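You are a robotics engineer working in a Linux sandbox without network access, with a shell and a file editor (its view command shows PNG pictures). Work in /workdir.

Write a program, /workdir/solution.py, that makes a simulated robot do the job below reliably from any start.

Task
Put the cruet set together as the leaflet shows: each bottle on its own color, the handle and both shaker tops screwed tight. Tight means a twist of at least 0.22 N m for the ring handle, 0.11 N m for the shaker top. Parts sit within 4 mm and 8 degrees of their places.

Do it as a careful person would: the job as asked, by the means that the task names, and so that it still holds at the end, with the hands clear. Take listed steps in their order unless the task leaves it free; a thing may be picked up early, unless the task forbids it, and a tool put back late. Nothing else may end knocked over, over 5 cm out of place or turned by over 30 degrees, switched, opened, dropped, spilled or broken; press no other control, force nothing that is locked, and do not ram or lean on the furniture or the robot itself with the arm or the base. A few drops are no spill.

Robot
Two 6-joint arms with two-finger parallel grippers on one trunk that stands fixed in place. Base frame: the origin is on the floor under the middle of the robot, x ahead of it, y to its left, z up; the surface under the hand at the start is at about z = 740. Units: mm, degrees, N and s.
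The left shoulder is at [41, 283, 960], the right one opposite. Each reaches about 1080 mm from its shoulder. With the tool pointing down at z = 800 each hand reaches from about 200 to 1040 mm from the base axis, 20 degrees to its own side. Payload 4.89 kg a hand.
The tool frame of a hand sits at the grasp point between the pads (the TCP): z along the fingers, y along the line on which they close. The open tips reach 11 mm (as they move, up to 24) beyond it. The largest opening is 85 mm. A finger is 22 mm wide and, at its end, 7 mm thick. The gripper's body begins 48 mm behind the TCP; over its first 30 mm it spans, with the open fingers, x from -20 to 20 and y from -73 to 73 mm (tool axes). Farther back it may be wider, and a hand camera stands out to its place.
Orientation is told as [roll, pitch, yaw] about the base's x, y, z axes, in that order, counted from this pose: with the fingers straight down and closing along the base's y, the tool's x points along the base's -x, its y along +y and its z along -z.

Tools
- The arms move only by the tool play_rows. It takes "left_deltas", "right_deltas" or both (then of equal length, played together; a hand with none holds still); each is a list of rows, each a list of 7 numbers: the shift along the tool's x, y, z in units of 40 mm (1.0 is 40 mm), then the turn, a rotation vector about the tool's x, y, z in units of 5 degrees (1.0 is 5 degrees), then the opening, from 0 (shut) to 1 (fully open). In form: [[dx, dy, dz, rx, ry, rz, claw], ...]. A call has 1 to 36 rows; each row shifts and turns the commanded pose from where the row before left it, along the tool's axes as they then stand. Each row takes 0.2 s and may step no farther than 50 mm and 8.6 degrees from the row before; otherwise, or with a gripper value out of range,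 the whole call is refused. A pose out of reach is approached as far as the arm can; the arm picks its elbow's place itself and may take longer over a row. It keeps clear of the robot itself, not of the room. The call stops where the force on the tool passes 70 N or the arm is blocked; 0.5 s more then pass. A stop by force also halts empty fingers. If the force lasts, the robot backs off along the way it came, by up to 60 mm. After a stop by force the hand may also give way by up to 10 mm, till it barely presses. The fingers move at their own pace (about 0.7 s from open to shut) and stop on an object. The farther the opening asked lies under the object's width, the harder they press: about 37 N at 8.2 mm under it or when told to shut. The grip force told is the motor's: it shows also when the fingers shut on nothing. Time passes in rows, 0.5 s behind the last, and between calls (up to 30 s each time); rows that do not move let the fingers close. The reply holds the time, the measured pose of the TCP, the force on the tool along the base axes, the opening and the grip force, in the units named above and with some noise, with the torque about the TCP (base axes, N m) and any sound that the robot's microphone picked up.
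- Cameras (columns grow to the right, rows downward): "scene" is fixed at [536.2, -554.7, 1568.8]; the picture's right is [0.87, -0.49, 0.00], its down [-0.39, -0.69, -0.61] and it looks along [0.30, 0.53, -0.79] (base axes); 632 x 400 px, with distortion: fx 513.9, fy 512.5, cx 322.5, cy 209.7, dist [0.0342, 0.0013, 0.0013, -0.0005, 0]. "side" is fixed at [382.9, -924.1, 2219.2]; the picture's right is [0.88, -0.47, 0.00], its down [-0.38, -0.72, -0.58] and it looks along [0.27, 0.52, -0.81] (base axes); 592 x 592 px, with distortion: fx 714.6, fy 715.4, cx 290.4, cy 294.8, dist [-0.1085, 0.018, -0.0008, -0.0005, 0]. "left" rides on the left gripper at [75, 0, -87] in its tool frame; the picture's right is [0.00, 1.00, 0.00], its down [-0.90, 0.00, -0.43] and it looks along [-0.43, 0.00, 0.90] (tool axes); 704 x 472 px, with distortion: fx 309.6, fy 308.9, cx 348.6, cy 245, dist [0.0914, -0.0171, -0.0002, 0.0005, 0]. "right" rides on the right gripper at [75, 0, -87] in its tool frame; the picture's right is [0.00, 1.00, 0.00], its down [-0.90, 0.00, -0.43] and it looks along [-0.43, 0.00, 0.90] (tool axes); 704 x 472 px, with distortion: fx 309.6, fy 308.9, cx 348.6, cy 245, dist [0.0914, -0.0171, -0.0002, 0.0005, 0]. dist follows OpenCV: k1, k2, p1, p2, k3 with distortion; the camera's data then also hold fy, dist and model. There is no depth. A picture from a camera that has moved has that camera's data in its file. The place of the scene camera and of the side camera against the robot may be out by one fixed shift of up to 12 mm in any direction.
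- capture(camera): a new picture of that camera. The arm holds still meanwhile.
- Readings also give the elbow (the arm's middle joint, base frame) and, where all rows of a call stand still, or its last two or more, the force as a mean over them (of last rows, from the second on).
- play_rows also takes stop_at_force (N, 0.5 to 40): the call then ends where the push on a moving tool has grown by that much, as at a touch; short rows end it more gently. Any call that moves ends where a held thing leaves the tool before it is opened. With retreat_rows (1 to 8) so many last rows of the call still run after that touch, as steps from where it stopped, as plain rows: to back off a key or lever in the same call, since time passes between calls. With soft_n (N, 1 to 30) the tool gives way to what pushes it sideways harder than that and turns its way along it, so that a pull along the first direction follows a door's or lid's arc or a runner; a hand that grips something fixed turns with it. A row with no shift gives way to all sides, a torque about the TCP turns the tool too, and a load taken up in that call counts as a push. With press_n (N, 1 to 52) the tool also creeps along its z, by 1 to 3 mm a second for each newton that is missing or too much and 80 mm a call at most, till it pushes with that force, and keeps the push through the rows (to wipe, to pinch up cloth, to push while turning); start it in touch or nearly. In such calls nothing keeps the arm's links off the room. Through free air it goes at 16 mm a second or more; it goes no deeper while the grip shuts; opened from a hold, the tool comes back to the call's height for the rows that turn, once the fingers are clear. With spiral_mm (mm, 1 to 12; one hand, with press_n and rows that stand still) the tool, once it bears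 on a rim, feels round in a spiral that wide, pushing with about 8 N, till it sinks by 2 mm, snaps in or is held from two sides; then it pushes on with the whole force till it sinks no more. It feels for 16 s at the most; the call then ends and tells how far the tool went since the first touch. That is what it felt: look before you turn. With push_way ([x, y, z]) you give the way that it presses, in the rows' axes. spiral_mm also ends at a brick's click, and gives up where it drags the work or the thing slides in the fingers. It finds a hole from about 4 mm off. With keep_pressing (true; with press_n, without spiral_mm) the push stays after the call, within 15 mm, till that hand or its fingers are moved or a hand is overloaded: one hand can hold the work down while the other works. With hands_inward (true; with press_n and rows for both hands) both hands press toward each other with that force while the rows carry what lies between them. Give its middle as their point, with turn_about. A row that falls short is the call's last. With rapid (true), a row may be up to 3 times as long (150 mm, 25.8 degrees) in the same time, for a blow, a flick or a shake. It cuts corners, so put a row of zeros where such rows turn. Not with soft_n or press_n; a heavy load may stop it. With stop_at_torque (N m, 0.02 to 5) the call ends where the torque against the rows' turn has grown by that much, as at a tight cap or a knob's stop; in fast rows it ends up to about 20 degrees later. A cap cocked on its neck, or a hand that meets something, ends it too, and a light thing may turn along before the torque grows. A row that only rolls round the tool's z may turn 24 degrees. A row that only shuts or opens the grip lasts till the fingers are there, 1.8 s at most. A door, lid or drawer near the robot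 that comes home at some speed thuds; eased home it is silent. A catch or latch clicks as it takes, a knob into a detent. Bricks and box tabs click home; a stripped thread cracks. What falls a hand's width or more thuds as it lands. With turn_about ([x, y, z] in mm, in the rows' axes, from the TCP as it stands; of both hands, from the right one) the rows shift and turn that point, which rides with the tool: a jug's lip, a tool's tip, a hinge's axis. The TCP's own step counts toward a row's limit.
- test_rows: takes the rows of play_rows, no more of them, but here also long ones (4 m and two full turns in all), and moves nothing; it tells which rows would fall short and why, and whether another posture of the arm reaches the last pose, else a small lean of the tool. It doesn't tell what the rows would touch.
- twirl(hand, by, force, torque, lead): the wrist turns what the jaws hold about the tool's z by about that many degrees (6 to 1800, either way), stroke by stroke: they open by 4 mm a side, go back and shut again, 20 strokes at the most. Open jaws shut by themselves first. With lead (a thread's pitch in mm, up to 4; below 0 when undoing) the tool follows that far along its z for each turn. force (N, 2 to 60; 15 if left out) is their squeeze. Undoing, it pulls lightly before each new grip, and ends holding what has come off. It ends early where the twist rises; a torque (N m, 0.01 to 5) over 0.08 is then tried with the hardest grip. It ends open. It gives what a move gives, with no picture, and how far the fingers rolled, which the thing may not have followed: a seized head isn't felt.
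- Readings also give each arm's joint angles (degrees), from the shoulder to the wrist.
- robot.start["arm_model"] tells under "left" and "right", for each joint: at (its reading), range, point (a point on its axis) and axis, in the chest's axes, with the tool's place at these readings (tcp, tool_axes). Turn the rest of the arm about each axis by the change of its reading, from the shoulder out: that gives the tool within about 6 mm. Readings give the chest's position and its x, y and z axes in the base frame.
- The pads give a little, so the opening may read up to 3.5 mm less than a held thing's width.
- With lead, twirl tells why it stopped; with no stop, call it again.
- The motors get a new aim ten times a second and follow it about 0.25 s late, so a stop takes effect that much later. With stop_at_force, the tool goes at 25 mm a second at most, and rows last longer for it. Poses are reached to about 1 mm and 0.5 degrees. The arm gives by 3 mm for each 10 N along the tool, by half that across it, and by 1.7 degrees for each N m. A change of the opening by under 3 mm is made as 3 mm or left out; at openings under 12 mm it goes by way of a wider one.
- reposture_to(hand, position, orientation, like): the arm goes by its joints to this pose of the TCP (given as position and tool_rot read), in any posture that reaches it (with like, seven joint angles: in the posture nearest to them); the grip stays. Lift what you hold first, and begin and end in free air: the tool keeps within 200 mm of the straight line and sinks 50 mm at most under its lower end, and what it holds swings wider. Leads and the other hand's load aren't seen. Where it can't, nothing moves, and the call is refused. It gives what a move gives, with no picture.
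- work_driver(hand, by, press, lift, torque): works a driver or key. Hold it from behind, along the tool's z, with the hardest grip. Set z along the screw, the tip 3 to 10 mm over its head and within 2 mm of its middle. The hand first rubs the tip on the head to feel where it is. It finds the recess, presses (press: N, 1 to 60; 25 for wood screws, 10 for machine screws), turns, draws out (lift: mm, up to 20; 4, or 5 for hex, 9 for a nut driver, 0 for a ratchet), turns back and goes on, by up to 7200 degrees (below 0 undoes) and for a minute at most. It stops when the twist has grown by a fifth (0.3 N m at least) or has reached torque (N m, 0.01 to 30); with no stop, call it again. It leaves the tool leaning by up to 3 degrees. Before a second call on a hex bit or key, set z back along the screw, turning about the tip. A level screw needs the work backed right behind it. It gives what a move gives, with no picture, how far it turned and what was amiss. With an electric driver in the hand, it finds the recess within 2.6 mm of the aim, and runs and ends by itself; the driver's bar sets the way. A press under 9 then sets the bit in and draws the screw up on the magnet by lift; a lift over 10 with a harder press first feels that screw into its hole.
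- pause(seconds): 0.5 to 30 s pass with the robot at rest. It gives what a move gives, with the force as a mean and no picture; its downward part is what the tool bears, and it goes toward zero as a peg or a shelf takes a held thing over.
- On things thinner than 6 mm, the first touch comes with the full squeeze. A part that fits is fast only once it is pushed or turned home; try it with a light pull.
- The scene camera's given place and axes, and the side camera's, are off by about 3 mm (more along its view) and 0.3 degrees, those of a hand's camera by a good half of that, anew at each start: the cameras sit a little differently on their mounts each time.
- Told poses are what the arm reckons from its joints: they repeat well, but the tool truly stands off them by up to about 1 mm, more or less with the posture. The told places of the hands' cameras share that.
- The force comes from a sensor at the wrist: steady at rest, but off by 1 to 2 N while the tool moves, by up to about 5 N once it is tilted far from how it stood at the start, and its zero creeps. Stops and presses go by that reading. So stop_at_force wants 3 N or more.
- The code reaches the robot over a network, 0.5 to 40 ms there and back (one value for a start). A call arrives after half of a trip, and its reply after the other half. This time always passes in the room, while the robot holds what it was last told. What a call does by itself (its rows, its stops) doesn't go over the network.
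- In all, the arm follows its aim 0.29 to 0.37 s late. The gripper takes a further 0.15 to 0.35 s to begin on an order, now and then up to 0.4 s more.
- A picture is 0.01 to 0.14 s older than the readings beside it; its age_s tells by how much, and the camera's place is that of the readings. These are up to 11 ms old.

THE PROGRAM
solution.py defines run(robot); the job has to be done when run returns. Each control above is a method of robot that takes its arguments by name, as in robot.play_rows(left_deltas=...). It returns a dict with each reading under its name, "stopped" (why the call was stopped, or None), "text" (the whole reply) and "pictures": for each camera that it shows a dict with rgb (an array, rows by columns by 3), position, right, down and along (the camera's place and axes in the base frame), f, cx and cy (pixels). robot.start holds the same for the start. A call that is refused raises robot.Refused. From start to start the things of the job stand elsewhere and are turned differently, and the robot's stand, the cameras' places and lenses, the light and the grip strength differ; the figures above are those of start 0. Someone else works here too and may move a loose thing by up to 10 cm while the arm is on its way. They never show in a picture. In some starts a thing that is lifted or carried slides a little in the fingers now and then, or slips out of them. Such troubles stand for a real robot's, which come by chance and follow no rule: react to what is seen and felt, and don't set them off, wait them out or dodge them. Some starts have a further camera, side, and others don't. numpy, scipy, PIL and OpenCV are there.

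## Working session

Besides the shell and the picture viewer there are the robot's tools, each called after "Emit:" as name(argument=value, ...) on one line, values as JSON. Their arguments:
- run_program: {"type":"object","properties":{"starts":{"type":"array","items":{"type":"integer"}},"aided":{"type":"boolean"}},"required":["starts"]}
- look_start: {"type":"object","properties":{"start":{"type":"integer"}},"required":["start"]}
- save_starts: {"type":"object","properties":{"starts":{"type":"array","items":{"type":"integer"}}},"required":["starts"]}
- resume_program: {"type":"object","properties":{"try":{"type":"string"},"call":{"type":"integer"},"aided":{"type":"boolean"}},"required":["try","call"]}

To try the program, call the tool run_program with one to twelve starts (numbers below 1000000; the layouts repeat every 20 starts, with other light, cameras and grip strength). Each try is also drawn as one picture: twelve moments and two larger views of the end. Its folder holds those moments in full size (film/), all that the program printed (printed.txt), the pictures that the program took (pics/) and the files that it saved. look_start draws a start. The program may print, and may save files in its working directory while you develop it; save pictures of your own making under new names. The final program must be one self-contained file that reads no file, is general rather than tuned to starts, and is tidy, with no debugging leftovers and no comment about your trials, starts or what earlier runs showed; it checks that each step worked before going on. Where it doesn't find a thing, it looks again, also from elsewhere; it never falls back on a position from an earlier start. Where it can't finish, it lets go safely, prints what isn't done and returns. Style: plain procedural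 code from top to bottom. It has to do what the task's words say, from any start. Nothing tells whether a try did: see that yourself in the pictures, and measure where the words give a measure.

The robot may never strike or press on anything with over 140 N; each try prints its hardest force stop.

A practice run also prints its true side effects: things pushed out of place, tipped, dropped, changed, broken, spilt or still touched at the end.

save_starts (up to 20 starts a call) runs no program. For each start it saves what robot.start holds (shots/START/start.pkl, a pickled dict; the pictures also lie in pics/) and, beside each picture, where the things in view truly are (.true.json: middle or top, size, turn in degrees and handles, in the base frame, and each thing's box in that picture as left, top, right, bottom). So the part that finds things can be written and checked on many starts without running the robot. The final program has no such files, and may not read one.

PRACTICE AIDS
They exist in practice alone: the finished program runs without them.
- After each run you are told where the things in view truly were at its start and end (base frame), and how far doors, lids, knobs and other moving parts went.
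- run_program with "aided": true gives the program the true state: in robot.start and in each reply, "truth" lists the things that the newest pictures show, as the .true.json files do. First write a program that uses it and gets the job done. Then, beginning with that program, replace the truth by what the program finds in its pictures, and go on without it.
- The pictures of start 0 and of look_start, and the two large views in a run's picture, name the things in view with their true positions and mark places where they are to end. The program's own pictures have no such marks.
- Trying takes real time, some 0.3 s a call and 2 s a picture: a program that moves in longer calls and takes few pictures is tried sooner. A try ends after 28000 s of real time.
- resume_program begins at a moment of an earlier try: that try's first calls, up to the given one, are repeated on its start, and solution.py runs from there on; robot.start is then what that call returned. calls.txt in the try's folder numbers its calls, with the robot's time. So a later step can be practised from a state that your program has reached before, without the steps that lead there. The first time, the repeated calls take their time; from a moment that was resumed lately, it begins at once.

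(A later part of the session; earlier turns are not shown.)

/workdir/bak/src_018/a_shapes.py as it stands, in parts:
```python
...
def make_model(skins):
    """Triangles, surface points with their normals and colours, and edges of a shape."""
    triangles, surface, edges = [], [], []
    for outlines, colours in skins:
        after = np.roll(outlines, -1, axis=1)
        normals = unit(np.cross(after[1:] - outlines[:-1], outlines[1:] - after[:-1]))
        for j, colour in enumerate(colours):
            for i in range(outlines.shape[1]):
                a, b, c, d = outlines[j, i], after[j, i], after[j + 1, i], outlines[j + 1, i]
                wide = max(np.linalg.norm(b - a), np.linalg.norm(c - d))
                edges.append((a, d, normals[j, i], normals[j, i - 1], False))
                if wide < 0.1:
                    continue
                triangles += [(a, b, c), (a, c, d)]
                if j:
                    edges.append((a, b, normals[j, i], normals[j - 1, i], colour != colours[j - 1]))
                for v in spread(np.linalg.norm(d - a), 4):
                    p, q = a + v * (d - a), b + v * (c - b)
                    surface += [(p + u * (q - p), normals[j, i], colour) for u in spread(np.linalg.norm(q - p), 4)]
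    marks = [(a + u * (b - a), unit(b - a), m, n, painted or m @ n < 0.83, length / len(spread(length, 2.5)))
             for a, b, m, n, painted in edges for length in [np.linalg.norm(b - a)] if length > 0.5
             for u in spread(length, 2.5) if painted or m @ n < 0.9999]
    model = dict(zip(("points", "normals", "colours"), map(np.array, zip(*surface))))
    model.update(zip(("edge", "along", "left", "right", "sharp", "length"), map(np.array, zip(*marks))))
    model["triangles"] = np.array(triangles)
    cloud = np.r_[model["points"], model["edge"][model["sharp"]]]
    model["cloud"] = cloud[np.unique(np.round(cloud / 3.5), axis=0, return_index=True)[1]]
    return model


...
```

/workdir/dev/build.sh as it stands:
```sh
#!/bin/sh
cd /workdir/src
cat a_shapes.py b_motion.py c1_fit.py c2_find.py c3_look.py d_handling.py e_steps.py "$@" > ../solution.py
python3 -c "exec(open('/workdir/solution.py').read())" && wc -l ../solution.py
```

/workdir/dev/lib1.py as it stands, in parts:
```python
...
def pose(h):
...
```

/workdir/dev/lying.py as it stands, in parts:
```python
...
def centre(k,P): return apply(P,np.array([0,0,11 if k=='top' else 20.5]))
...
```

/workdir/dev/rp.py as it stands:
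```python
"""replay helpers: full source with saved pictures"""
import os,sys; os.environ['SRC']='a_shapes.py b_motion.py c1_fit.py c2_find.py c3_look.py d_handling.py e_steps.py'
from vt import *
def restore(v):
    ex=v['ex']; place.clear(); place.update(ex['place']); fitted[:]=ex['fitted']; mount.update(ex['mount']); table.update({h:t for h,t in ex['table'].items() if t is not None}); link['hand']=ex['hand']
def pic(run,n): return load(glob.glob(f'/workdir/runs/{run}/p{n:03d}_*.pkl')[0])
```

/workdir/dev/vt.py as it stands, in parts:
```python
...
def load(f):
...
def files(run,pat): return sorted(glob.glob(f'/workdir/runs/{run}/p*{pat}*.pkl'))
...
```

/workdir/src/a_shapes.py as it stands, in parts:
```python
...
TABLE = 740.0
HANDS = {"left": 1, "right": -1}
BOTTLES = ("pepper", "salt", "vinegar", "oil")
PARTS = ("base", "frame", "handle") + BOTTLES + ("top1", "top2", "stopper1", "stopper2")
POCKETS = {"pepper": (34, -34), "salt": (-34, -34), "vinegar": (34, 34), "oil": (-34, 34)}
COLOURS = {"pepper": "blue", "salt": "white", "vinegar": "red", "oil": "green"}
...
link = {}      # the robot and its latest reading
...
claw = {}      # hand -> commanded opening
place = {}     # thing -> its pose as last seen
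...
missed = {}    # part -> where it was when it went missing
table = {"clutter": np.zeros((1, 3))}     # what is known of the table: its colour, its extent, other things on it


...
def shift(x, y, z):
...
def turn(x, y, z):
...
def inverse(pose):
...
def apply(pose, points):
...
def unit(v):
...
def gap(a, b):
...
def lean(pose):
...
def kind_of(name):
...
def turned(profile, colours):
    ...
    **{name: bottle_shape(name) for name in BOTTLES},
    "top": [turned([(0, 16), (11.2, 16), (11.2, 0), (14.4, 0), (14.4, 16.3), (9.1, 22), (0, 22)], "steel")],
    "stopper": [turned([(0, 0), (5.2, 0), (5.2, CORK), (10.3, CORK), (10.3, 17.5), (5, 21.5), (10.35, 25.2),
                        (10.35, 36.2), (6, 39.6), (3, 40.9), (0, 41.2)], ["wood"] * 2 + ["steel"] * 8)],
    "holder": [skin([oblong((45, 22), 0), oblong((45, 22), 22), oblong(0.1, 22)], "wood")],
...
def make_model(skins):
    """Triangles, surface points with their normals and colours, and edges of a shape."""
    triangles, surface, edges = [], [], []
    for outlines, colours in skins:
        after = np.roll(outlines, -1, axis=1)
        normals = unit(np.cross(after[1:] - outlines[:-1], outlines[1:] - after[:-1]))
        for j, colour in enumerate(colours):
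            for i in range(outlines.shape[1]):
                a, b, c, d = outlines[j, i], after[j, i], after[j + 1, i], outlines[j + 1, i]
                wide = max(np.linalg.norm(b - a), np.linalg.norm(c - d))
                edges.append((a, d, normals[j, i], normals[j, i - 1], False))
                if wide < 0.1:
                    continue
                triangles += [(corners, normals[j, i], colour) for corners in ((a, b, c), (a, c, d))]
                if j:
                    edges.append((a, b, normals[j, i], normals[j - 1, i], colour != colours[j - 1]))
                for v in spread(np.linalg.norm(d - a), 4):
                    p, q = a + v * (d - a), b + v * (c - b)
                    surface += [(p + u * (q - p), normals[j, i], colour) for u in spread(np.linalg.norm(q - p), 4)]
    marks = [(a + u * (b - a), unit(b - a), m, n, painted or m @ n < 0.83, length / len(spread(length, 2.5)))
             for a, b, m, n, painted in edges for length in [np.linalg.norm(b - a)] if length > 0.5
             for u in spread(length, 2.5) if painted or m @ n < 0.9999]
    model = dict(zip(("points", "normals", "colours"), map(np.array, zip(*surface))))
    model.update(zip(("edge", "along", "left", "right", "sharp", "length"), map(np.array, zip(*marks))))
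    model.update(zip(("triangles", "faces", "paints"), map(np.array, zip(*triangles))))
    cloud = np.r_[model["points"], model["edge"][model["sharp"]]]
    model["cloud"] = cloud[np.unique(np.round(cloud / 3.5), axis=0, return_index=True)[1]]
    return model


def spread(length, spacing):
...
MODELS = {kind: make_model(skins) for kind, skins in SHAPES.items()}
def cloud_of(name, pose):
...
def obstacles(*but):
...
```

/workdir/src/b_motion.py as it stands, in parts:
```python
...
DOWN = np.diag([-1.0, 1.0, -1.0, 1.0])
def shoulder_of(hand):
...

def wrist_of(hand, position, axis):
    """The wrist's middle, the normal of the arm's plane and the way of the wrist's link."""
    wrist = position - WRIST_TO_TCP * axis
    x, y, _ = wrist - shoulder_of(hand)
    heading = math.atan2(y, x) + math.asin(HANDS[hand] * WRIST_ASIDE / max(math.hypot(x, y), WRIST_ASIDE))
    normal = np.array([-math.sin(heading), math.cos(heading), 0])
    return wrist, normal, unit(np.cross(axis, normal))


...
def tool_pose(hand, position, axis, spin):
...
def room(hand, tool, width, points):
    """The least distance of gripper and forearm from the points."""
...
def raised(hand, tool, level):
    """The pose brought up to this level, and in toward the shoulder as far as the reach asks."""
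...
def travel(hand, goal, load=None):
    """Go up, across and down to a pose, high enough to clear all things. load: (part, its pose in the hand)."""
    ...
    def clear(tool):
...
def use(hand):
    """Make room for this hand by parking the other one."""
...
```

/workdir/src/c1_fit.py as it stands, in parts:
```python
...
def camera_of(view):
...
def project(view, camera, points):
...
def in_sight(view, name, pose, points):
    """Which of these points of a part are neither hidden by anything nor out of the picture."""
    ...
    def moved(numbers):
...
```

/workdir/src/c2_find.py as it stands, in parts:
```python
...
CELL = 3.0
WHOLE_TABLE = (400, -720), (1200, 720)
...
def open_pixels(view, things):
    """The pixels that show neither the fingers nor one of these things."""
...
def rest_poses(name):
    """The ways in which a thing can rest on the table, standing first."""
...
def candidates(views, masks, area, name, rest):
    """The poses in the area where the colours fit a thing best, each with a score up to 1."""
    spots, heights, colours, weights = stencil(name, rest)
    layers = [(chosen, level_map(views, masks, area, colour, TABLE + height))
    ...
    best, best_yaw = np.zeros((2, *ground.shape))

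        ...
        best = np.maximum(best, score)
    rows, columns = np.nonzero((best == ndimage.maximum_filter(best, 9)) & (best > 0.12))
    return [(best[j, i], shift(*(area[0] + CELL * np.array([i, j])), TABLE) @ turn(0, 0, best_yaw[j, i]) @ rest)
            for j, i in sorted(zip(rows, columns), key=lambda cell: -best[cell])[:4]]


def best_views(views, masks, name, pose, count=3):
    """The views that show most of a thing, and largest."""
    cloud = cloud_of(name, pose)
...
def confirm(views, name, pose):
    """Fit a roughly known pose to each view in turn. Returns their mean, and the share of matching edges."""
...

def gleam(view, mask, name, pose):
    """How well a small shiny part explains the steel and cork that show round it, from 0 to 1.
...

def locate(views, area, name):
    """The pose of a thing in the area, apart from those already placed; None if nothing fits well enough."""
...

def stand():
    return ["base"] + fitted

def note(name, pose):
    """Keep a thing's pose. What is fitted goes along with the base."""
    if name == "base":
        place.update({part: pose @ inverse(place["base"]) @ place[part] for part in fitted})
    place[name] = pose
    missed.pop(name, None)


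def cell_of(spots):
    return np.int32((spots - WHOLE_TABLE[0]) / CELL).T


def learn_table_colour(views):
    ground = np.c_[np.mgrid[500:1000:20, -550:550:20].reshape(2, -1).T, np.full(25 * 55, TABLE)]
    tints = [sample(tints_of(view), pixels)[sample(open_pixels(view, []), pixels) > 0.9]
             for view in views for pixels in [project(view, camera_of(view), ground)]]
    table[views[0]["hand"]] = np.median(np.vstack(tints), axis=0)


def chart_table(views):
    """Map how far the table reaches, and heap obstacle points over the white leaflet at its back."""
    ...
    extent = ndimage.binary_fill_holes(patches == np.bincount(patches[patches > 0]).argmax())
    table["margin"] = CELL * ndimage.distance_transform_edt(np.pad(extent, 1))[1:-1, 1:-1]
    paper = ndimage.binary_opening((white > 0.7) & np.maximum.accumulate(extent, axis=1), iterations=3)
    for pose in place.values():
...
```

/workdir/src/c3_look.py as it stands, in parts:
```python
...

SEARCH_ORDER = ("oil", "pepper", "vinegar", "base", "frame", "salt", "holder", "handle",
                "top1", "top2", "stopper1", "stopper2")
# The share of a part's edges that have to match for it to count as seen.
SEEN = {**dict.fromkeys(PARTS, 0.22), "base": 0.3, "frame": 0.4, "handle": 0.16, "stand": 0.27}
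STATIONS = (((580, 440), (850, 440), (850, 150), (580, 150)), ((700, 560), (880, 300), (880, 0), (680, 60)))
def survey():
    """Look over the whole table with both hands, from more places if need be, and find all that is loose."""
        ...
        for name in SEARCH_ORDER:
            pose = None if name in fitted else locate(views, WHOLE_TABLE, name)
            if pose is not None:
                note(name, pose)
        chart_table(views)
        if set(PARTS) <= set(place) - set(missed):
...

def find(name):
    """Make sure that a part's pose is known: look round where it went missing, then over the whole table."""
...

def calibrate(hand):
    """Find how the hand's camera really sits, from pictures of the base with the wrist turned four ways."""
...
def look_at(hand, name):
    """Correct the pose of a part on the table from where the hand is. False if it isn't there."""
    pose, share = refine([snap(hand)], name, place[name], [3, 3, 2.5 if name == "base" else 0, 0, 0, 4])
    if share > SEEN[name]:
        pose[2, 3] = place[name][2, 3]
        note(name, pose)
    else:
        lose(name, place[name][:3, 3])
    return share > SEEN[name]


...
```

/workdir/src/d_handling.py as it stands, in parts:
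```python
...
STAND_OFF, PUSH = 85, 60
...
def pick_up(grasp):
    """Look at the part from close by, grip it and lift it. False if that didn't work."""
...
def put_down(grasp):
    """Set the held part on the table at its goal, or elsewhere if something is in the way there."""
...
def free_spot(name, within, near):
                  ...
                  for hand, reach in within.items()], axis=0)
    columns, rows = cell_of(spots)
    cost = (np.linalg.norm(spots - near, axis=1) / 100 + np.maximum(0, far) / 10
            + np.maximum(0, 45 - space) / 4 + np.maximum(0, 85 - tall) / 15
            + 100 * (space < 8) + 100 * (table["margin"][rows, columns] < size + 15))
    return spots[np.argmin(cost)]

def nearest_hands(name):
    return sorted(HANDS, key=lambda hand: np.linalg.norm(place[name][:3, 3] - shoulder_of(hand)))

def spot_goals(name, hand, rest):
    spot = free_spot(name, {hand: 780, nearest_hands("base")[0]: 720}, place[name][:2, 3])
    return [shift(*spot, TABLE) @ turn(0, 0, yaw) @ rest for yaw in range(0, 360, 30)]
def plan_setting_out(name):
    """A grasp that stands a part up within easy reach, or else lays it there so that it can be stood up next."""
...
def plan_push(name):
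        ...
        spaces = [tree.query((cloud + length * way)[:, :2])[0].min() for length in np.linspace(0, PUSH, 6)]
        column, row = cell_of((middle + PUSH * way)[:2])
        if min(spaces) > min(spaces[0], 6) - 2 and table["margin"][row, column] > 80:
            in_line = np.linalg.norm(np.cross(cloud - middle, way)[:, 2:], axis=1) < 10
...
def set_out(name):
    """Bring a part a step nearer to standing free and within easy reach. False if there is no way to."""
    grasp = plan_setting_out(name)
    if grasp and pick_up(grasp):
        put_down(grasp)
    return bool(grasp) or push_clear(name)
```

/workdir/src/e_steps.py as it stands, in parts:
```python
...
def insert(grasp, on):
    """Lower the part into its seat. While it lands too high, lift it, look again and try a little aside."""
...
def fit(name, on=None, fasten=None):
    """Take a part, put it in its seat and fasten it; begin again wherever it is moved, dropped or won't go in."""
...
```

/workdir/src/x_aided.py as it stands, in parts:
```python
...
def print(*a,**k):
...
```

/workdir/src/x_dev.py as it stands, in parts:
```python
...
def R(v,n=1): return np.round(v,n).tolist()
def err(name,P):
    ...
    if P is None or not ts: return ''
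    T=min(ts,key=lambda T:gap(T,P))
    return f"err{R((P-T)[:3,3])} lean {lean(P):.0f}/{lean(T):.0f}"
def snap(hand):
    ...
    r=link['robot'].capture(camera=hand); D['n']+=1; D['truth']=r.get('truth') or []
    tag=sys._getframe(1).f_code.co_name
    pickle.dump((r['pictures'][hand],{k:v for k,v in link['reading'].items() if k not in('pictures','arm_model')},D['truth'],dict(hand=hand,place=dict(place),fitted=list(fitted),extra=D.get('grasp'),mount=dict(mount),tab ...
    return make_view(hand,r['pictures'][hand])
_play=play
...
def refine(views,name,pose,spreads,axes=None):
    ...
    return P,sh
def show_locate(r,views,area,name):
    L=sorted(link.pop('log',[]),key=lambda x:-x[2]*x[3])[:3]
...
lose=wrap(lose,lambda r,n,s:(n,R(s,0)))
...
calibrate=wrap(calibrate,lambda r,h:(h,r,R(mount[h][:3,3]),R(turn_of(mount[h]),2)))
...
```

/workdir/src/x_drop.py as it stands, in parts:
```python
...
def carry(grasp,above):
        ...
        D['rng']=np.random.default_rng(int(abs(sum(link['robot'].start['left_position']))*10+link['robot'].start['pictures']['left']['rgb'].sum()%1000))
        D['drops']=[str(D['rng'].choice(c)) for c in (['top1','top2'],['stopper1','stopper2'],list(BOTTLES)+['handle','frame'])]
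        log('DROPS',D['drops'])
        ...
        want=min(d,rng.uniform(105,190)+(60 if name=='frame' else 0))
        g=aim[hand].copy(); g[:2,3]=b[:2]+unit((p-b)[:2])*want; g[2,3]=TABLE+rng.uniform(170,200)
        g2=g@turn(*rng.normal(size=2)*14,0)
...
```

```bash
cd /workdir; python3 - <<'EOF'
p='src/a_shapes.py'; s=open(p).read()
s=s.replace("triangles += [(corners, normals[j, i], colour) for corners in ((a, b, c), (a, c, d))]","triangles += [(a, b, c), (a, c, d)]")
s=s.replace('''    model.update(zip(("triangles", "faces", "paints"), map(np.array, zip(*triangles))))
''','''    model["triangles"] = np.array(triangles)
''')
open(p,'w').write(s)
p='src/c2_find.py'; s=open(p).read()
s=s[:s.index("def gleam(")]+s[s.index("def locate("):]
open(p,'w').write(s)
EOF
cat > /tmp/s14.py <<'EOF'
import sys; sys.path.insert(0,'/workdir/dev')
from lying import *
FLOOR=float(sys.argv[1]); 
def outline2(view, name, pose):
    model, camera = MODELS[kind_of(name)], camera_of(view)
    toward = unit(apply(inverse(pose), camera[:3, 3]) - model["edge"])
    left, right = ((toward * model[side]).sum(axis=1) for side in ("left", "right"))
    shown = np.flatnonzero((left * right < 0) | (model["sharp"] & (np.maximum(left, right) > 0.05)))
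    shown = shown[in_sight(view, name, pose, apply(pose, model["edge"][shown]))]
    points = model["edge"][shown]
    along = (project(view, camera, apply(pose, points + 0.5 * model["along"][shown]))
             - project(view, camera, apply(pose, points - 0.5 * model["along"][shown])))
    weights = np.minimum(np.linalg.norm(along, axis=1) * model["length"][shown] / 4, 1)
    up=pose[2,:3]
    b=[(f>0)*np.clip(0.6+2*(2*f*(model[s]@up)-toward@up),0,1) for f,s in((left,'left'),(right,'right'))]
    r=np.linalg.norm(model['edge'][:,:2],axis=1); z=model['edge'][:,2]
    matt=(z<14.1)&(r<6) if 'stopper' in name else (z<16.1)&(r<12)
    w=np.where(matt,1,FLOOR+(1-FLOOR)*np.maximum(*b))
    return points, unit(along) @ np.array([[0, 1], [-1, 0]]), weights*w[shown]
vt.outline_of=outline2
G=pickle.load(open('/tmp/G.pkl','rb'))
for run,tag,fs,k,t in G:
        if k=='stopper' and run[-2:] not in('14','20','39'): continue
        vs=[load(f) for f in fs]; restore(vs[-1]); c=np.array(t['centre'],float)
        for n in list(place):
            if kind_of(n)==k and n not in fitted: del place[n]
        masks=[open_pixels(v,place) for v in vs]; res=[]; t0=time.time()
        for rest in rest_poses(k):
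            out=[]
            for yaw in range(0,360,30) if 30<lean(rest)<150 else [0]:
                P=turn(0,0,yaw)@rest; P[:2,3]+=c[:2]-centre(k,P)[:2]+[2,-1]; P[2,3]+=TABLE
                bv=best_views(vs,masks,k+'1',P)
                Q,sh=refine(bv,k+'1',P,[2,2,0,0,0,8]); Q,sh=confirm(bv,k+'1',Q) if len(sys.argv)>2 else (Q,sh); out.append((sh,Q))
            out.sort(key=lambda o:-o[0]); Q=out[0][1]
            fl=[o[0] for o in out if o[1][:3,2]@Q[:3,2]<0.7]
            ye=(np.degrees(np.arctan2(Q[1,2],Q[0,2]))+90-t['yaw']+90)%180-90
            res.append(f"{lean(rest):.0f}:{out[0][0]:.2f}"+(f"(other {max(fl):.2f}, ye {ye:.0f}, e {(centre(k,Q)-c)[:2].round(1)})" if fl else ''))
        print(run[9:],tag,k,t['tilt'],len(bv),*res,f'{time.time()-t0:.0f}s',flush=True)
EOF
export OMP_NUM_THREADS=1; python3 /tmp/s14.py 0.15 > /tmp/o1.txt & python3 /tmp/s14.py 0.15 c > /tmp/o2.txt; wait; cat /tmp/o1.txt; echo; cat /tmp/o2.txt
```

```text
14 find stopper 87 3 0:0.05 87:0.43(other 0.15, ye 7, e [ 0.3 -0.4]) 0s
14 survey stopper 87 3 0:0.04 87:0.28(other 0.14, ye 10, e [-0.  -1.4]) 0s
15 find top 90 3 0:0.18 90:0.29(other 0.24, ye -6, e [ 1.5 -1.8]) 180:0.11 0s
15 survey top 90 3 0:0.14 90:0.30(other 0.15, ye -2, e [ 0.4 -1. ]) 180:0.10 0s
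17 find top 180 2 0:0.30 90:0.21(other 0.17, ye -11, e [-0.1 -0.8]) 180:0.71 0s
20 find stopper 87 1 0:0.09 87:0.15(other 0.14, ye 4, e [ 1.6 -0.5]) 0s
20 survey stopper 87 2 0:0.13 87:0.37(other 0.13, ye 3, e [-0.4  0.3]) 0s
22 find top 90 1 0:0.08 90:0.34(other 0.28, ye 1, e [ 2.2 -1. ]) 180:0.11 0s
22 survey top 90 2 0:0.18 90:0.33(other 0.32, ye 4, e [ 0.9 -1.4]) 180:0.14 0s
25 find top 90 2 0:0.15 90:0.24(other 0.16, ye 1, e [ 0.6 -2. ]) 180:0.11 0s
25 survey top 90 3 0:0.11 90:0.29(other 0.15, ye -2, e [ 0.6 -1.5]) 180:0.14 0s
26 find top 180 3 0:0.32 90:0.17(other 0.17, ye 40, e [ 1.2 -2. ]) 180:0.57 1s
27 find top 90 3 0:0.20 90:0.36(other 0.24, ye 4, e [1.1 0.1]) 180:0.13 1s
27 survey top 90 2 0:0.18 90:0.30(other 0.24, ye 1, e [1.1 0.1]) 180:0.10 0s
39 find top 180 3 0:0.24 90:0.22(other 0.19, ye -84, e [-0.3 -1.2]) 180:0.54 0s
39 find stopper 87 3 0:0.06 87:0.42(other 0.22, ye -10, e [0.6 0.5]) 0s
39 survey stopper 87 3 0:0.05 87:0.34(other 0.14, ye -1, e [-1.  -0.3]) 0s
39 find stopper 87 3 0:0.12 87:0.38(other 0.20, ye -1, e [0.2 0.1]) 0s

14 find stopper 87 3 0:0.11 87:0.44(other 0.16, ye 7, e [ 0.1 -0.3]) 1s
14 survey stopper 87 3 0:0.05 87:0.24(other 0.17, ye 9, e [-0.4 -1.4]) 1s
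15 find top 90 3 0:0.25 90:0.29(other 0.26, ye -6, e [ 1.4 -1.8]) 180:0.16 1s
15 survey top 90 3 0:0.16 90:0.33(other 0.23, ye -1, e [-0.  -0.7]) 180:0.18 1s
17 find top 180 2 0:0.35 90:0.28(other 0.21, ye -40, e [-1.3  0.9]) 180:0.74 1s
20 find stopper 87 1 0:0.11 87:0.16(other 0.15, ye -85, e [ 4.3 -0.5]) 0s
20 survey stopper 87 2 0:0.17 87:0.38(other 0.17, ye 2, e [-0.8  0.2]) 1s
22 find top 90 1 0:0.18 90:0.38(other 0.34, ye 10, e [0.9 2.3]) 180:0.12 0s
22 survey top 90 2 0:0.18 90:0.37(other 0.34, ye 4, e [ 0.7 -1.5]) 180:0.21 0s
25 find top 90 2 0:0.26 90:0.27(other 0.22, ye 1, e [ 0.1 -1.7]) 180:0.13 1s
25 survey top 90 3 0:0.24 90:0.30(other 0.18, ye -2, e [ 0.2 -1.1]) 180:0.14 1s
26 find top 180 3 0:0.36 90:0.24(other 0.20, ye 3, e [ 1.3 -1.3]) 180:0.61 1s
27 find top 90 3 0:0.25 90:0.39(other 0.30, ye 4, e [1.  0.2]) 180:0.15 1s
27 survey top 90 2 0:0.23 90:0.31(other 0.24, ye 0, e [0.8 0.3]) 180:0.16 1s
39 find top 180 3 0:0.30 90:0.27(other 0.22, ye -84, e [-0.9 -0.6]) 180:0.58 1s
39 find stopper 87 3 0:0.06 87:0.47(other 0.28, ye -9, e [0.3 0.3]) 1s
39 survey stopper 87 3 0:0.05 87:0.38(other 0.18, ye -2, e [-0.9  0.2]) 1s
39 find stopper 87 3 0:0.13 87:0.41(other 0.21, ye -0, e [-0.1 -0. ]) 1s
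```

```bash
cd /workdir; python3 - <<'EOF'
p='src/a_shapes.py'; s=open(p).read()
s=s.replace('''PARTS = ("base", "frame", "handle") + BOTTLES + ("top1", "top2", "stopper1", "stopper2")
''','''SMALL = ("top1", "top2", "stopper1", "stopper2")
PARTS = ("base", "frame", "handle") + BOTTLES + SMALL
''')
s=s.replace('''    "top": [turned([(0, 16), (11.2, 16), (11.2, 0), (14.4, 0), (14.4, 16.3), (9.1, 22), (0, 22)], "steel")],
''','''    "top": [turned([(0, 16), (11.2, 16), (11.2, 0), (14.4, 0), (14.4, 16.3), (9.1, 22), (0, 22)],
                   ["grey"] * 2 + ["steel"] * 4)],
''')
s=s.replace("edges.append((a, d, normals[j, i], normals[j, i - 1], False))","edges.append((a, d, normals[j, i], normals[j, i - 1], {colour}))")
s=s.replace("edges.append((a, b, normals[j, i], normals[j - 1, i], colour != colours[j - 1]))","edges.append((a, b, normals[j, i], normals[j - 1, i], {colour, colours[j - 1]}))")
old=s[s.index("    marks = [(a + u"):s.index("    model = dict(zip((\"points\"")]
new='''    marks = [(a + u * (b - a), unit(b - a), m, n, len(paints) > 1 or m @ n < 0.83, paints == {"steel"},
              length / len(spread(length, 2.5)))
             for a, b, m, n, paints in edges for length in [np.linalg.norm(b - a)] if length > 0.5
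             for u in spread(length, 2.5) if len(paints) > 1 or m @ n < 0.9999]
'''
s=s.replace(old,new)
s=s.replace('"right", "sharp", "length")','"right", "sharp", "shiny", "length")')
open(p,'w').write(s)

p='src/c1_fit.py'; s=open(p).read()
s=s.replace('''    weights = np.minimum(np.linalg.norm(along, axis=1) * model["length"][shown] / 4, 1)
''','''    weights = np.minimum(np.linalg.norm(along, axis=1) * model["length"][shown] / 4, 1)
    if name in SMALL and lean(pose) > 30:
        # Steel that mirrors the table hardly shows against it.
        skyward = [np.where(facing > 0, (2 * facing[:, None] * model[side] - toward) @ pose[2, :3], -1)
                   for facing, side in ((left, "left"), (right, "right"))]
        weights *= np.where(model["shiny"], np.clip(0.66 + 1.7 * np.maximum(*skyward), 0.15, 1), 1)[shown]
''')
open(p,'w').write(s)

p='src/c2_find.py'; s=open(p).read()
old=s[s.index("def locate("):s.index("def stand():")]
new='''def confirm_closely(views, name, pose):
    """Fit a small part to all views at once, trying every heading if it lies on its side."""
    middle = shift(*cloud_of(name, pose).mean(axis=0))
    fits = [refine(views, name, middle @ turn(0, 0, yaw) @ inverse(middle) @ pose, [2.5, 2.5, 0, 0, 0, 8])
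            for yaw in (range(0, 360, 20) if 30 < lean(pose) < 150 else [0])]
    return max(fits, key=lambda fit: fit[1])


def locate(views, area, name, judge=confirm, least=0.12):
    """The pose of a thing in the area, apart from those already placed; None if nothing fits well enough."""
    masks = [open_pixels(view, [other for other in place if name != "base" or other not in stand()]) for view in views]
    best, found = least, None
    for rest in rest_poses(name):
        for score, pose in candidates(views, masks, area, name, rest):
            score *= 0.85 if lean(rest) > 120 else 1
            if 0.65 * score > best:
                pose, share = judge(best_views(views, masks, name, pose), name, pose)
                link.setdefault("log", []).append((name, round(lean(rest)), score, share, pose))
                if score * share > best:
                    best, found = score * share, pose
    return found


'''
s=s.replace(old,new)
open(p,'w').write(s)

p='src/c3_look.py'; s=open(p).read()
s=s.replace('''SEARCH_ORDER = ("oil", "pepper", "vinegar", "base", "frame", "salt", "holder", "handle",
                "top1", "top2", "stopper1", "stopper2")''','''SEARCH_ORDER = ("oil", "pepper", "vinegar", "base", "frame", "salt", "holder", "handle") + SMALL''')
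s=s.replace('''                note(name, pose)
        chart_table(views)
        if set(PARTS) <= set(place) - set(missed):
            break
''','''                note(name, pose)
                if name in SMALL and lean(pose) > 30:
                    missed[name] = pose[:2, 3]
        chart_table(views)
        if all(map(known, PARTS)):
            break
    return views


def known(name):
    return name in place and name not in missed
''')
old=s[s.index("def find(name):"):s.index("def calibrate(")]
new='''def look_round(spot, lowest):
    """Pictures of a spot on the table from three sides, each from the least height that is clear."""
    hand, points, views = nearest_hands(spot)[0], obstacles(), []
    use(hand)
    link["hand"], claw[hand] = hand, 85.0
    for spin in (-120, 0, 120):
        for height in range(lowest, 300, 30):
            tool = tool_pose(hand, np.r_[spot, TABLE + height], DOWN[:3, 2], spin) @ shift(30, 0, 0)
            tool = raised(hand, tool, 0)
            if room(hand, tool, 85, points) > 20:
                travel(hand, tool)
                views.append(snap(hand))
                break
    return views


def search(name, views, area):
    """Note where the views show a part. What may be a small part gets a closer look first."""
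    pose = None
    if views and name in SMALL:
        place.pop(name, None)
        masks = [open_pixels(view, place) for view in views]
        for _, glimpse in candidates(views, masks, area, name, np.eye(4))[:3]:
            spot = glimpse[:2, 3]
            closer = look_round(spot, 90)
            pose = locate(closer, (spot - 75, spot + 75), name, confirm_closely, 0.07) if closer else None
            if pose is not None:
                break
    elif views:
        pose = locate(views, area, name)
    if pose is not None:
        note(name, pose)


def find(name):
    """Make sure that a part's pose is known: look round where it went missing, then over the whole table."""
    if name in missed:
        spot = missed[name]
        search(name, look_round(spot, 200), (spot - 270, spot + 270))
    if not known(name):
        views = survey()
        if name in SMALL:
            search(name, views, WHOLE_TABLE)
    return known(name)


'''
s=s.replace(old,new)
s=s.replace('''    pose, share = refine([snap(hand)], name, place[name], [3, 3, 2.5 if name == "base" else 0, 0, 0, 4])
    if share > SEEN[name]:
        pose[2, 3] = place[name][2, 3]
        note(name, pose)
    else:
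        lose(name, place[name][:3, 3])
    return share > SEEN[name]
''','''    pose, share = refine([snap(hand)], name, place[name], [3, 3, 2.5 if name == "base" else 0, 0, 0, 4])
    if share > (SEEN[name] if lean(pose) < 30 else SEEN["lying"]):
        pose[2, 3] = place[name][2, 3]
        note(name, pose)
    else:
        lose(name, place[name][:3, 3])
    return known(name)
''')
s=s.replace('"handle": 0.16, "stand": 0.27}','"handle": 0.16, "lying": 0.15, "stand": 0.27}')
open(p,'w').write(s)

p='src/d_handling.py'; s=open(p).read()
old=s[s.index("def nearest_hands(name):"):s.index("def spot_goals(")]
s=s.replace(old,'')
s=s.replace('nearest_hands("base")[0]','nearest_hands(place["base"][:2, 3])[0]').replace('nearest_hands(name)','nearest_hands(place[name][:2, 3])')
s=s.replace('''    grasp = plan_setting_out(name)
    if grasp and pick_up(grasp):
        put_down(grasp)
''','''    grasp, unsure = plan_setting_out(name), kind_of(name) == "top" and 30 < lean(place[name]) < 150
    if grasp and pick_up(grasp) and put_down(grasp) and unsure:
        lose(name, place[name][:3, 3])
''')
s=s.replace('''    """Bring a part a step nearer to standing free and within easy reach. False if there is no way to."""
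''','''    """Bring a part a step nearer to standing free and within easy reach. False if there is no way to.

    The two ends of a lying top look much alike, so it is looked at afresh once it has been moved."""
''')
open(p,'w').write(s)
p='src/b_motion.py'; s=open(p).read()
s=s.replace('''def wrist_of(hand''','''def nearest_hands(spot):
    return sorted(HANDS, key=lambda hand: np.linalg.norm(spot - shoulder_of(hand)[:2]))


def wrist_of(hand''',1)
open(p,'w').write(s)
p='src/x_dev.py'; s=open(p).read()
s=s.replace("def show_locate(r,views,area,name):","def show_locate(r,views,area,name,*a):")
s=s.replace("""    T=min(ts,key=lambda T:gap(T,P))
    return f"err{R((P-T)[:3,3])} lean {lean(P):.0f}/{lean(T):.0f}\"""","""    T=min(ts,key=lambda T:gap(T,P))
    if lean(T)>30 or lean(P)>30:
        h=shift(0,0,MODELS[kind_of(name)]['cloud'][:,2].max()/2); T=min(ts,key=lambda T:gap(T@h,P@h)); return f"cerr{R((P@h-T@h)[:3,3])} lean {lean(P):.0f}/{lean(T):.0f}"
    return f"err{R((P-T)[:3,3])} lean {lean(P):.0f}/{lean(T):.0f}\"""")
open(p,'w').write(s)
EOF
dev/build.sh; python3 dev/lint.py
cat > /tmp/s15.py <<'EOF'
import sys; sys.path.insert(0,'/workdir/dev')
from lying import *
G=pickle.load(open('/tmp/G.pkl','rb'))
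for run,tag,fs,k,t in G:
        vs=[load(f) for f in fs]; restore(vs[-1]); c=np.array(t['centre'],float)
        if tag=='survey':
            nxt=int(os.path.basename(fs[-1])[1:4])+1
            try: restore(pic(run,nxt))
            except IndexError: pass
        for n in list(place):
            if kind_of(n)==k and n not in fitted and np.linalg.norm(place[n][:2,3]-c[:2])<40: del place[n]
        masks=[open_pixels(v,place) for v in vs]; t0=time.time()
        cs=candidates(vs,masks,WHOLE_TABLE,k+'1',np.eye(4))
        link['log']=[]; P=locate(vs,(c[:2]-70,c[:2]+80),k+'1',confirm_closely,0.07)
        L=sorted(link['log'],key=lambda x:-x[2]*x[3])[:3]
        print(run[9:],tag,k,t['tilt'],[(round(s,2),round(np.linalg.norm(p[:2,3]-c[:2]))) for s,p in cs],None if P is None else (round(lean(P)),(centre(k,P)-c).round(1)),' '.join(f"{l}:{s:.2f}*{sh:.2f}" for n,l,s,sh,_ in L),f'{time.time()-t0:.0f}s',flush=True)
for run in ('019_start39','019_start17'):
  for f in files(run,'look_at'):
    v=load(f); restore(v); n=v['ex']['extra']['name']
    if n in SMALL and lean(place[n])>30: print(run,n,round(refine([v],n,place[n],[3,3,0,0,0,4])[1],2),end='; ')
EOF
OMP_NUM_THREADS=1 python3 /tmp/s15.py 2>&1 | sed 's/np.float64//g; s/array//g'
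```

```text
1400 ../solution.py
unused []
long []
14 find stopper 87 [((0.53), 289), ((0.53), 312), ((0.52), 14), ((0.34), 281)] (87, ([ 0. , -0. ,  0.1])) 87:0.47*0.43 87:0.40*0.43 87:0.35*0.30 3s
14 survey stopper 87 [((0.36), 571), ((0.35), 428), ((0.31), 376), ((0.3), 25)] (87, ([-0.8, -0.4,  0.1])) 87:0.46*0.28 87:0.39*0.27 0:0.31*0.07 3s
15 find top 90 [((0.67), 3), ((0.25), 285), ((0.17), 222), ((0.13), 246)] (90, ([-1.6, -0.5, -0.5])) 90:0.66*0.32 90:0.67*0.28 0:0.68*0.13 3s
15 survey top 90 [((0.6), 0), ((0.37), 605), ((0.35), 479), ((0.27), 684)] (90, ([-0.4, -0.5, -0.5])) 90:0.61*0.33 90:0.63*0.30 0:0.60*0.15 3s
16 find stopper 87 [((0.59), 370), ((0.49), 350), ((0.45), 256), ((0.44), 313)] (87, ([0.4, 0.8, 0.1])) 87:0.33*0.42 87:0.27*0.41 87:0.26*0.31 3s
16 survey stopper 87 [((0.45), 599), ((0.45), 635), ((0.42), 788), ((0.41), 753)] (87, ([-0.4,  0.8,  0.1])) 87:0.42*0.37 87:0.35*0.32 0:0.22*0.06 3s
17 find top 180 [((0.75), 3), ((0.43), 431), ((0.41), 454), ((0.37), 187)] (180, ([1. , 0.4, 0. ])) 180:0.56*0.71 90:0.79*0.26 90:0.78*0.25 2s
17 find stopper 87 [((0.69), 288), ((0.65), 304), ((0.52), 316), ((0.49), 15)] (87, ([0.1, 0.2, 0.1])) 87:0.44*0.46 87:0.37*0.46 87:0.34*0.39 3s
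17 survey stopper 87 [((0.39), 718), ((0.33), 595), ((0.3), 333), ((0.3), 330)] (87, ([ 0.4, -0.3,  0.1])) 87:0.42*0.41 87:0.37*0.24 87:0.32*0.17 3s
18 find stopper 87 [((0.7), 361), ((0.51), 240), ((0.48), 3), ((0.43), 282)] (87, ([ 0.6, -0.1,  0.1])) 87:0.47*0.48 87:0.38*0.48 87:0.37*0.48 3s
18 find stopper 87 [((0.51), 14), ((0.34), 357), ((0.32), 301), ((0.24), 158)] (87, ([ 0.8, -0. ,  0.1])) 87:0.46*0.44 87:0.38*0.44 0:0.51*0.12 3s
20 find stopper 87 [((0.6), 24), ((0.51), 134), ((0.29), 84), ((0.26), 127)] (0, ([  6.2, -22.3,  10.5])) 0:0.60*0.16 87:0.41*0.23 87:0.31*0.14 2s
20 survey stopper 87 [((0.42), 451), ((0.39), 1040), ((0.37), 943), ((0.37), 725)] (87, ([-1.8, -0.3,  0.1])) 87:0.47*0.42 87:0.38*0.41 0:0.33*0.12 3s
22 find top 90 [((0.38), 249), ((0.36), 575), ((0.35), 570), ((0.26), 570)] None 90:0.17*0.23 90:0.16*0.22 0:0.14*0.10 1s
22 survey top 90 [((0.53), 3), ((0.23), 659), ((0.22), 730), ((0.22), 712)] (90, ([ 3.7,  2.4, -0.5])) 90:0.49*0.37 90:0.51*0.33 0:0.53*0.17 2s
25 find top 90 [((0.54), 3), ((0.39), 486), ((0.27), 367), ((0.24), 561)] (90, ([-3.8,  3.1, -0.5])) 90:0.56*0.26 0:0.55*0.17 180:0.32*0.10 1s
25 survey top 90 [((0.47), 5), ((0.26), 858), ((0.26), 867), ((0.25), 132)] (90, ([ 0.3, -1.2, -0.5])) 90:0.47*0.30 90:0.47*0.25 0:0.48*0.11 3s
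26 find top 180 [((0.86), 2), ((0.43), 309), ((0.39), 347), ((0.35), 300)] (180, ([0. , 1.2, 0. ])) 180:0.70*0.57 0:0.85*0.31 90:0.85*0.21 3s
26 find stopper 87 [((0.52), 291), ((0.51), 298), ((0.5), 354), ((0.5), 12)] (87, ([-0.7,  0.7,  0.1])) 87:0.45*0.40 87:0.37*0.39 87:0.34*0.26 3s
26 find stopper 87 [((0.51), 355), ((0.45), 191), ((0.41), 6), ((0.28), 155)] (87, ([-0. , -0. ,  0.1])) 87:0.37*0.37 87:0.29*0.37 87:0.28*0.37 4s
26 survey stopper 87 [((0.52), 890), ((0.49), 815), ((0.49), 581), ((0.45), 693)] (87, ([-0.4,  0.9,  0.1])) 87:0.41*0.29 87:0.33*0.29 87:0.30*0.30 3s
27 find top 90 [((0.6), 3), ((0.27), 374), ((0.25), 295), ((0.18), 227)] (90, ([-1.9, -1.3, -0.5])) 90:0.59*0.34 90:0.56*0.35 0:0.61*0.13 3s
27 survey top 90 [((0.61), 3), ((0.37), 514), ((0.32), 455), ((0.28), 644)] (90, ([-3. , -1.5, -0.5])) 90:0.62*0.28 90:0.59*0.27 0:0.61*0.15 3s
39 find top 180 [((0.82), 3), ((0.48), 427), ((0.38), 235), ((0.37), 247)] (180, ([-0.2,  0.8,  0. ])) 180:0.70*0.54 90:0.83*0.22 0:0.82*0.21 2s
39 find stopper 87 [((0.5), 5), ((0.49), 197), ((0.48), 230), ((0.48), 201)] (87, ([0.2, 0.2, 0.1])) 87:0.47*0.44 87:0.38*0.44 0:0.51*0.10 2s
39 survey stopper 87 [((0.49), 1119), ((0.48), 463), ((0.47), 191), ((0.46), 1221)] (87, ([-0.6,  0. ,  0.1])) 87:0.50*0.38 87:0.42*0.37 87:0.40*0.36 4s
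39 find stopper 87 [((0.66), 346), ((0.49), 4), ((0.47), 298), ((0.45), 195)] (87, ([0.1, 0.1, 0.1])) 87:0.44*0.38 87:0.35*0.38 87:0.33*0.27 3s
019_start39 top1 0.6; 019_start39 top1 0.43; 019_start39 stopper1 0.19; 019_start39 stopper1 0.21; 019_start39 stopper1 0.19; 019_start39 stopper1 0.21; 019_start39 stopper1 0.31; 019_start17 top1 0.83; 019_start17 top1 0.47; 019_start17 top2 0.75; 019_start17 top2 0.47; 019_start17 stopper2 0.19; 
```

```bash
cd /workdir; python3 - <<'EOF'
p='src/c2_find.py'; s=open(p).read()
old=s[s.index("def locate("):s.index("def stand():")]
new='''def locate(views, area, name, judge=confirm, least=0.12):
    """The poses in the area that fit a thing well enough, apart from those already placed; the best first."""
    masks = [open_pixels(view, [other for other in place if name != "base" or other not in stand()]) for view in views]
    best, fits = least, []
    for rest in rest_poses(name) if views else ():
        for score, pose in candidates(views, masks, area, name, rest):
            score *= 0.85 if lean(rest) > 120 else 1
            if 0.75 * score > best:
                pose, share = judge(best_views(views, masks, name, pose), name, pose)
                link.setdefault("log", []).append((name, round(lean(rest)), score, share, pose))
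                fits.append((score * share, pose))
                best = max(best, score * share)
    return [pose for score, pose in sorted(fits, key=lambda fit: -fit[0]) if score > least]


'''
s=s.replace(old,new)
open(p,'w').write(s)
p='src/c3_look.py'; s=open(p).read()
s=s.replace('''            pose = None if name in fitted else locate(views, WHOLE_TABLE, name)
            if pose is not None:
                note(name, pose)
''','''            for pose in [] if name in fitted else locate(views, WHOLE_TABLE, name)[:1]:
                note(name, pose)
''')
old=s[s.index("def search("):s.index("def find(name):")]
new='''def search(name, views, area):
    """Note where the views show a part. What may be a small part gets a closer look first."""
    if name not in SMALL:
        for pose in locate(views, area, name)[:1]:
            note(name, pose)
        return
    place.pop(name, None)
    spots = []
    for glimpse in locate(views, area, name, confirm_closely, 0.04):
        spot = cloud_of(name, glimpse)[:, :2].mean(axis=0)
        if len(spots) < 3 and all(np.linalg.norm(spot - other) > 50 for other in spots):
            spots.append(spot)
            for pose in locate(look_round(spot, 90), (spot - 75, spot + 75), name, confirm_closely, 0.09)[:1]:
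                note(name, pose)
                return


'''
s=s.replace(old,new)
s=s.replace('"lying": 0.15','"lying": 0.12')
open(p,'w').write(s)
p='src/x_dev.py'; s=open(p).read()
s=s.replace("def show_locate(r,views,area,name,*a):\n","def show_locate(r,views,area,name,*a):\n    r=r[0] if r else None\n")
s=s.replace("    tag=sys._getframe(1).f_code.co_name\n","    tag=sys._getframe(1).f_code.co_name\n    if tag=='look_round': tag=sys._getframe(2).f_code.co_name\n")
open(p,'w').write(s)
EOF
dev/build.sh; python3 dev/lint.py
cat > /tmp/s16.py <<'EOF'
import sys; sys.path.insert(0,'/workdir/dev')
from lying import *
G=pickle.load(open('/tmp/G.pkl','rb'))
for run,tag,fs,k,t in G:
        vs=[load(f) for f in fs]; restore(vs[-1]); c=np.array(t['centre'],float)
        if tag=='survey':
            nxt=int(os.path.basename(fs[-1])[1:4])+1
            try: restore(pic(run,nxt))
            except IndexError: pass
        for n in list(place):
            if kind_of(n)==k and n not in fitted and np.linalg.norm(place[n][:2,3]-c[:2])<40: del place[n]
        t0=time.time()
        link['log']=[]; Ps=locate(vs,WHOLE_TABLE,k+'1',confirm_closely,0.04)
        L=sorted(link['log'],key=lambda x:-x[2]*x[3])[:4]
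        print(run[9:],tag,k,t['tilt'],' '.join(f"{l}:{s*sh:.2f}@{np.linalg.norm(centre(k,P)-c):.0f}" for n,l,s,sh,P in L),f'{time.time()-t0:.0f}s',flush=True)
EOF
OMP_NUM_THREADS=1 python3 /tmp/s16.py 2>&1 | sed 's/np.float64//g; s/array//g'
```

```text
1398 ../solution.py
unused []
long []
14 find stopper 87 87:0.20@0 87:0.17@0 0:0.05@17 87:0.04@330 5s
14 survey stopper 87 87:0.12@1 87:0.10@2 87:0.06@457 87:0.05@444 6s
15 find top 90 90:0.21@2 0:0.09@5 180:0.07@5 90:0.06@278 4s
15 survey top 90 90:0.19@1 0:0.09@4 90:0.07@472 180:0.06@6 6s
16 find stopper 87 87:0.06@358 0:0.05@351 87:0.04@408 87:0.04@411 5s
16 survey stopper 87 87:0.16@1 87:0.11@1 87:0.08@610 87:0.07@504 7s
17 find top 180 180:0.41@1 90:0.20@4 90:0.20@4 0:0.19@5 4s
17 find stopper 87 87:0.20@0 0:0.06@16 87:0.03@323 87:0.03@329 4s
17 survey stopper 87 87:0.18@1 87:0.06@8 87:0.05@359 87:0.04@361 5s
18 find stopper 87 87:0.23@1 0:0.07@11 87:0.07@260 87:0.05@405 4s
18 find stopper 87 87:0.20@1 87:0.16@1 87:0.14@0 0:0.06@19 4s
20 find stopper 87 0:0.10@25 87:0.07@2 87:0.05@9 87:0.04@11 3s
20 survey stopper 87 87:0.20@1 87:0.15@1 87:0.05@545 87:0.04@544 4s
22 find top 90 90:0.08@575 90:0.07@574 90:0.07@570 90:0.04@243 3s
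22 survey top 90 90:0.19@1 90:0.18@2 0:0.09@5 90:0.07@692 3s
25 find top 90 90:0.13@5 0:0.09@4 90:0.03@497 90:0.03@502 3s
25 survey top 90 90:0.19@860 90:0.14@1 90:0.12@1 90:0.08@869 4s
26 find top 180 180:0.40@1 0:0.27@3 90:0.20@4 90:0.19@4 4s
26 find stopper 87 87:0.19@1 0:0.05@14 0:0.04@297 0:0.03@355 3s
26 find stopper 87 87:0.14@0 0:0.05@12 87:0.04@398 87:0.04@214 3s
26 survey stopper 87 87:0.12@0 87:0.06@934 0:0.05@581 87:0.05@863 4s
27 find top 90 90:0.21@2 0:0.09@6 180:0.05@4 90:0.05@365 3s
27 survey top 90 90:0.17@4 90:0.16@6 0:0.09@4 90:0.07@507 4s
39 find top 180 180:0.38@1 90:0.18@4 0:0.17@2 90:0.06@434 3s
39 find stopper 87 87:0.21@0 87:0.17@0 0:0.07@231 87:0.05@253 4s
39 survey stopper 87 87:0.18@0 87:0.15@1 0:0.06@465 87:0.04@1162 4s
39 find stopper 87 87:0.17@0 87:0.05@387 0:0.05@12 87:0.04@389 3s
```

```bash
cd /workdir; cat > /tmp/s17.py <<'EOF'
import sys; sys.path.insert(0,'/workdir/dev')
from lying import *
G=pickle.load(open('/tmp/G.pkl','rb'))
for i in (4,5,13,16,20):
        run,tag,fs,k,t=G[i]
        vs=[pic(run,n) for n in range(1,9)]; restore(pic(run,9)); chart_table(vs)
        vs=[load(f) for f in fs]; restore(vs[-1]); c=np.array(t['centre'],float)
        if tag=='survey':
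            nxt=int(os.path.basename(fs[-1])[1:4])+1
            try: restore(pic(run,nxt))
            except IndexError: pass
        for n in list(place):
            if kind_of(n)==k and n not in fitted and np.linalg.norm(place[n][:2,3]-c[:2])<40: del place[n]
        link['log']=[]; Ps=locate(vs,WHOLE_TABLE,k+'1',confirm_closely,0.04)
        L=sorted(link['log'],key=lambda x:-x[2]*x[3])[:5]
        def mg(P):
            col,row=cell_of(centre(k,P)[:2]); return table['margin'][min(row,479),min(col,265)]
        print(run[9:],tag,k,c[:2],' '.join(f"{l}:{s*sh:.2f}@{centre(k,P)[:2].round()}m{mg(P):.0f}" for n,l,s,sh,P in L),[n for n in place if n not in fitted],flush=True)
m=table['margin']; cv2.imwrite('/workdir/m1.png',np.clip(m*2+60*(m>0),0,255).astype(np.uint8))
EOF
OMP_NUM_THREADS=1 python3 /tmp/s17.py 2>&1 | sed 's/np.float64//g; s/array//g'
```

```text
16 find stopper [704.  82.] 87:0.06@[1053.    1.]m16 0:0.05@[1049.   15.]m17 87:0.04@[1073.  -91.]m15 87:0.04@[1074.  -97.]m15 87:0.03@[425.  83.]m0 ['base', 'holder', 'stopper2']
16 survey stopper [704.  82.] 87:0.16@[704.  83.]m247 87:0.11@[705.  82.]m247 87:0.08@[482. 651.]m0 87:0.07@[1106. -223.]m4 0:0.04@[473. 637.]m8 ['base', 'holder', 'stopper1']
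22 find top [466. 185.] 90:0.08@[1040.  219.]m16 90:0.07@[1039.  221.]m19 90:0.07@[1033.  123.]m21 90:0.04@[445. -57.]m0 0:0.02@[1037.  229.]m19 ['base', 'holder', 'stopper1', 'stopper2']
25 survey top [ 885. -213.] 90:0.19@[495. 553.]m0 90:0.14@[ 885. -213.]m133 90:0.12@[ 884. -212.]m133 90:0.08@[472. 552.]m0 0:0.07@[ 889. -208.]m131 ['base', 'holder', 'top1', 'stopper1', 'stopper2']
26 survey stopper [504.  56.] 87:0.12@[504.  56.]m45 87:0.06@[1132. -636.]m18 0:0.05@[473. 636.]m11 87:0.05@[1140.  639.]m21 0:0.04@[1109.  603.]m54 ['base', 'holder']
```

```bash
cd /workdir; python3 - <<'EOF'
p='src/c2_find.py'; s=open(p).read()
old=s[s.index("    rows, columns = np.nonzero((best == ndimage"):s.index("def best_views(")]
new='''    rows, columns = np.nonzero((best == ndimage.maximum_filter(best, 9)) & (best > 0.12))
    peaks, scores = area[0] + CELL * np.c_[columns, rows], best[rows, columns]
    return [(scores[k], shift(*peaks[k], TABLE) @ turn(0, 0, best_yaw[rows[k], columns[k]]) @ rest)
            for k in np.argsort(-scores * np.where(margin_at(peaks) < 30, 0.5, 1))[:4]]


'''
s=s.replace(old,new)
s=s.replace('''def cell_of(spots):
    return np.int32((spots - WHOLE_TABLE[0]) / CELL).T
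''','''def cell_of(spots):
    return np.int32((spots - WHOLE_TABLE[0]) / CELL).T


def margin_at(spots):
    """How far these spots lie inside the table's edge."""
    columns, rows = cell_of(spots)
    height, width = table["margin"].shape
    return table["margin"][np.clip(rows, 0, height - 1), np.clip(columns, 0, width - 1)]
''')
s=s.replace('''    table["margin"] = CELL * ndimage.distance_transform_edt(np.pad(extent, 1))[1:-1, 1:-1]
''','''    inside, outside = (ndimage.distance_transform_edt(np.pad(extent, 1) == side) for side in (True, False))
    table["margin"] = CELL * (inside - outside)[1:-1, 1:-1]
''')
open(p,'w').write(s)
p='src/a_shapes.py'; s=open(p).read()
s=s.replace('''table = {"clutter": np.zeros((1, 3))}     # what is known of the table: its colour, its extent, other things on it
''','''table = {"clutter": np.zeros((1, 3)), "margin": np.zeros((1, 1))}     # its colour, its extent, other things on it
''')
open(p,'w').write(s)
p='src/c3_look.py'; s=open(p).read()
s=s.replace("if len(spots) < 3 and all(","if len(spots) < 3 and margin_at(spot) > -15 and all(")
open(p,'w').write(s)
p='src/d_handling.py'; s=open(p).read()
s=s.replace('''    columns, rows = cell_of(spots)
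''','').replace('table["margin"][rows, columns] < size + 15','margin_at(spots) < size + 15')
s=s.replace('''        column, row = cell_of((middle + PUSH * way)[:2])
''','').replace('table["margin"][row, column] > 80','margin_at((middle + PUSH * way)[:2]) > 70')
open(p,'w').write(s)
# drop tests: concentrate on the small parts, skip the big ones in half of the tries
p='src/x_drop.py'; s=open(p).read()
s=s.replace("for c in (['top1','top2'],['stopper1','stopper2'],list(BOTTLES)+['handle','frame'])]","for c in (['top1'],['top2'],['stopper1'],['stopper2'])]")
s=s.replace("g[2,3]=TABLE+rng.uniform(170,200)","g[2,3]=TABLE+rng.uniform(90,150)")
open(p,'w').write(s)
EOF
sed -i 's/^        def mg(P):/        def mg(P):\n            return margin_at(centre(k,P)[:2])/' /tmp/s17.py
dev/build.sh; python3 dev/lint.py; OMP_NUM_THREADS=1 python3 /tmp/s17.py 2>&1 | sed 's/np.float64//g; s/array//g'; dev/build.sh x_dev.py x_drop.py; grep -n "" runs/019_start15/calls.txt | sed -n '1,3p;440,446p' | cut -c1-150
```

```text
1405 ../solution.py
unused []
long []
16 find stopper [704.  82.] 87:0.14@[704.  83.]m247 87:0.11@[704.  83.]m247 87:0.08@[704.  85.]m247 0:0.06@[707.  84.]m250 87:0.04@[1073.  -91.]m15 ['base', 'holder', 'stopper2']
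16 survey stopper [704.  82.] 87:0.16@[704.  83.]m247 87:0.11@[705.  82.]m247 0:0.03@[1129. -603.]m42 0:0.02@[1099. -600.]m38 0:0.02@[1130.  603.]m45 ['base', 'holder', 'stopper1']
22 find top [466. 185.] 90:0.08@[1040.  219.]m16 90:0.07@[1039.  221.]m19 90:0.04@[445. -57.]m-15 90:0.04@[1036.  179.]m21 0:0.02@[1037.  229.]m19 ['base', 'holder', 'stopper1', 'stopper2']
25 survey top [ 885. -213.] 90:0.14@[ 885. -213.]m133 90:0.12@[ 884. -212.]m133 0:0.07@[ 889. -208.]m131 90:0.06@[955. 565.]m75 90:0.06@[951. 564.]m81 ['base', 'holder', 'top1', 'stopper1', 'stopper2']
26 survey stopper [504.  56.] 87:0.12@[504.  56.]m45 87:0.10@[503.  58.]m45 87:0.08@[505.  56.]m45 87:0.06@[1132. -636.]m18 0:0.04@[1109.  603.]m54 ['base', 'holder']
1495 ../solution.py
1:1 2.7 s play_rows
2:2 4.9 s play_rows
3:3 5.7 s play_rows
440:440 738.3 s play_rows
441:441 739.3 s play_rows
442:442 740.1 s play_rows
443:443 741.2 s play_rows
444:444 742.0 s play_rows
445:445 743.0 s play_rows
446:446 744.7 s play_rows
```

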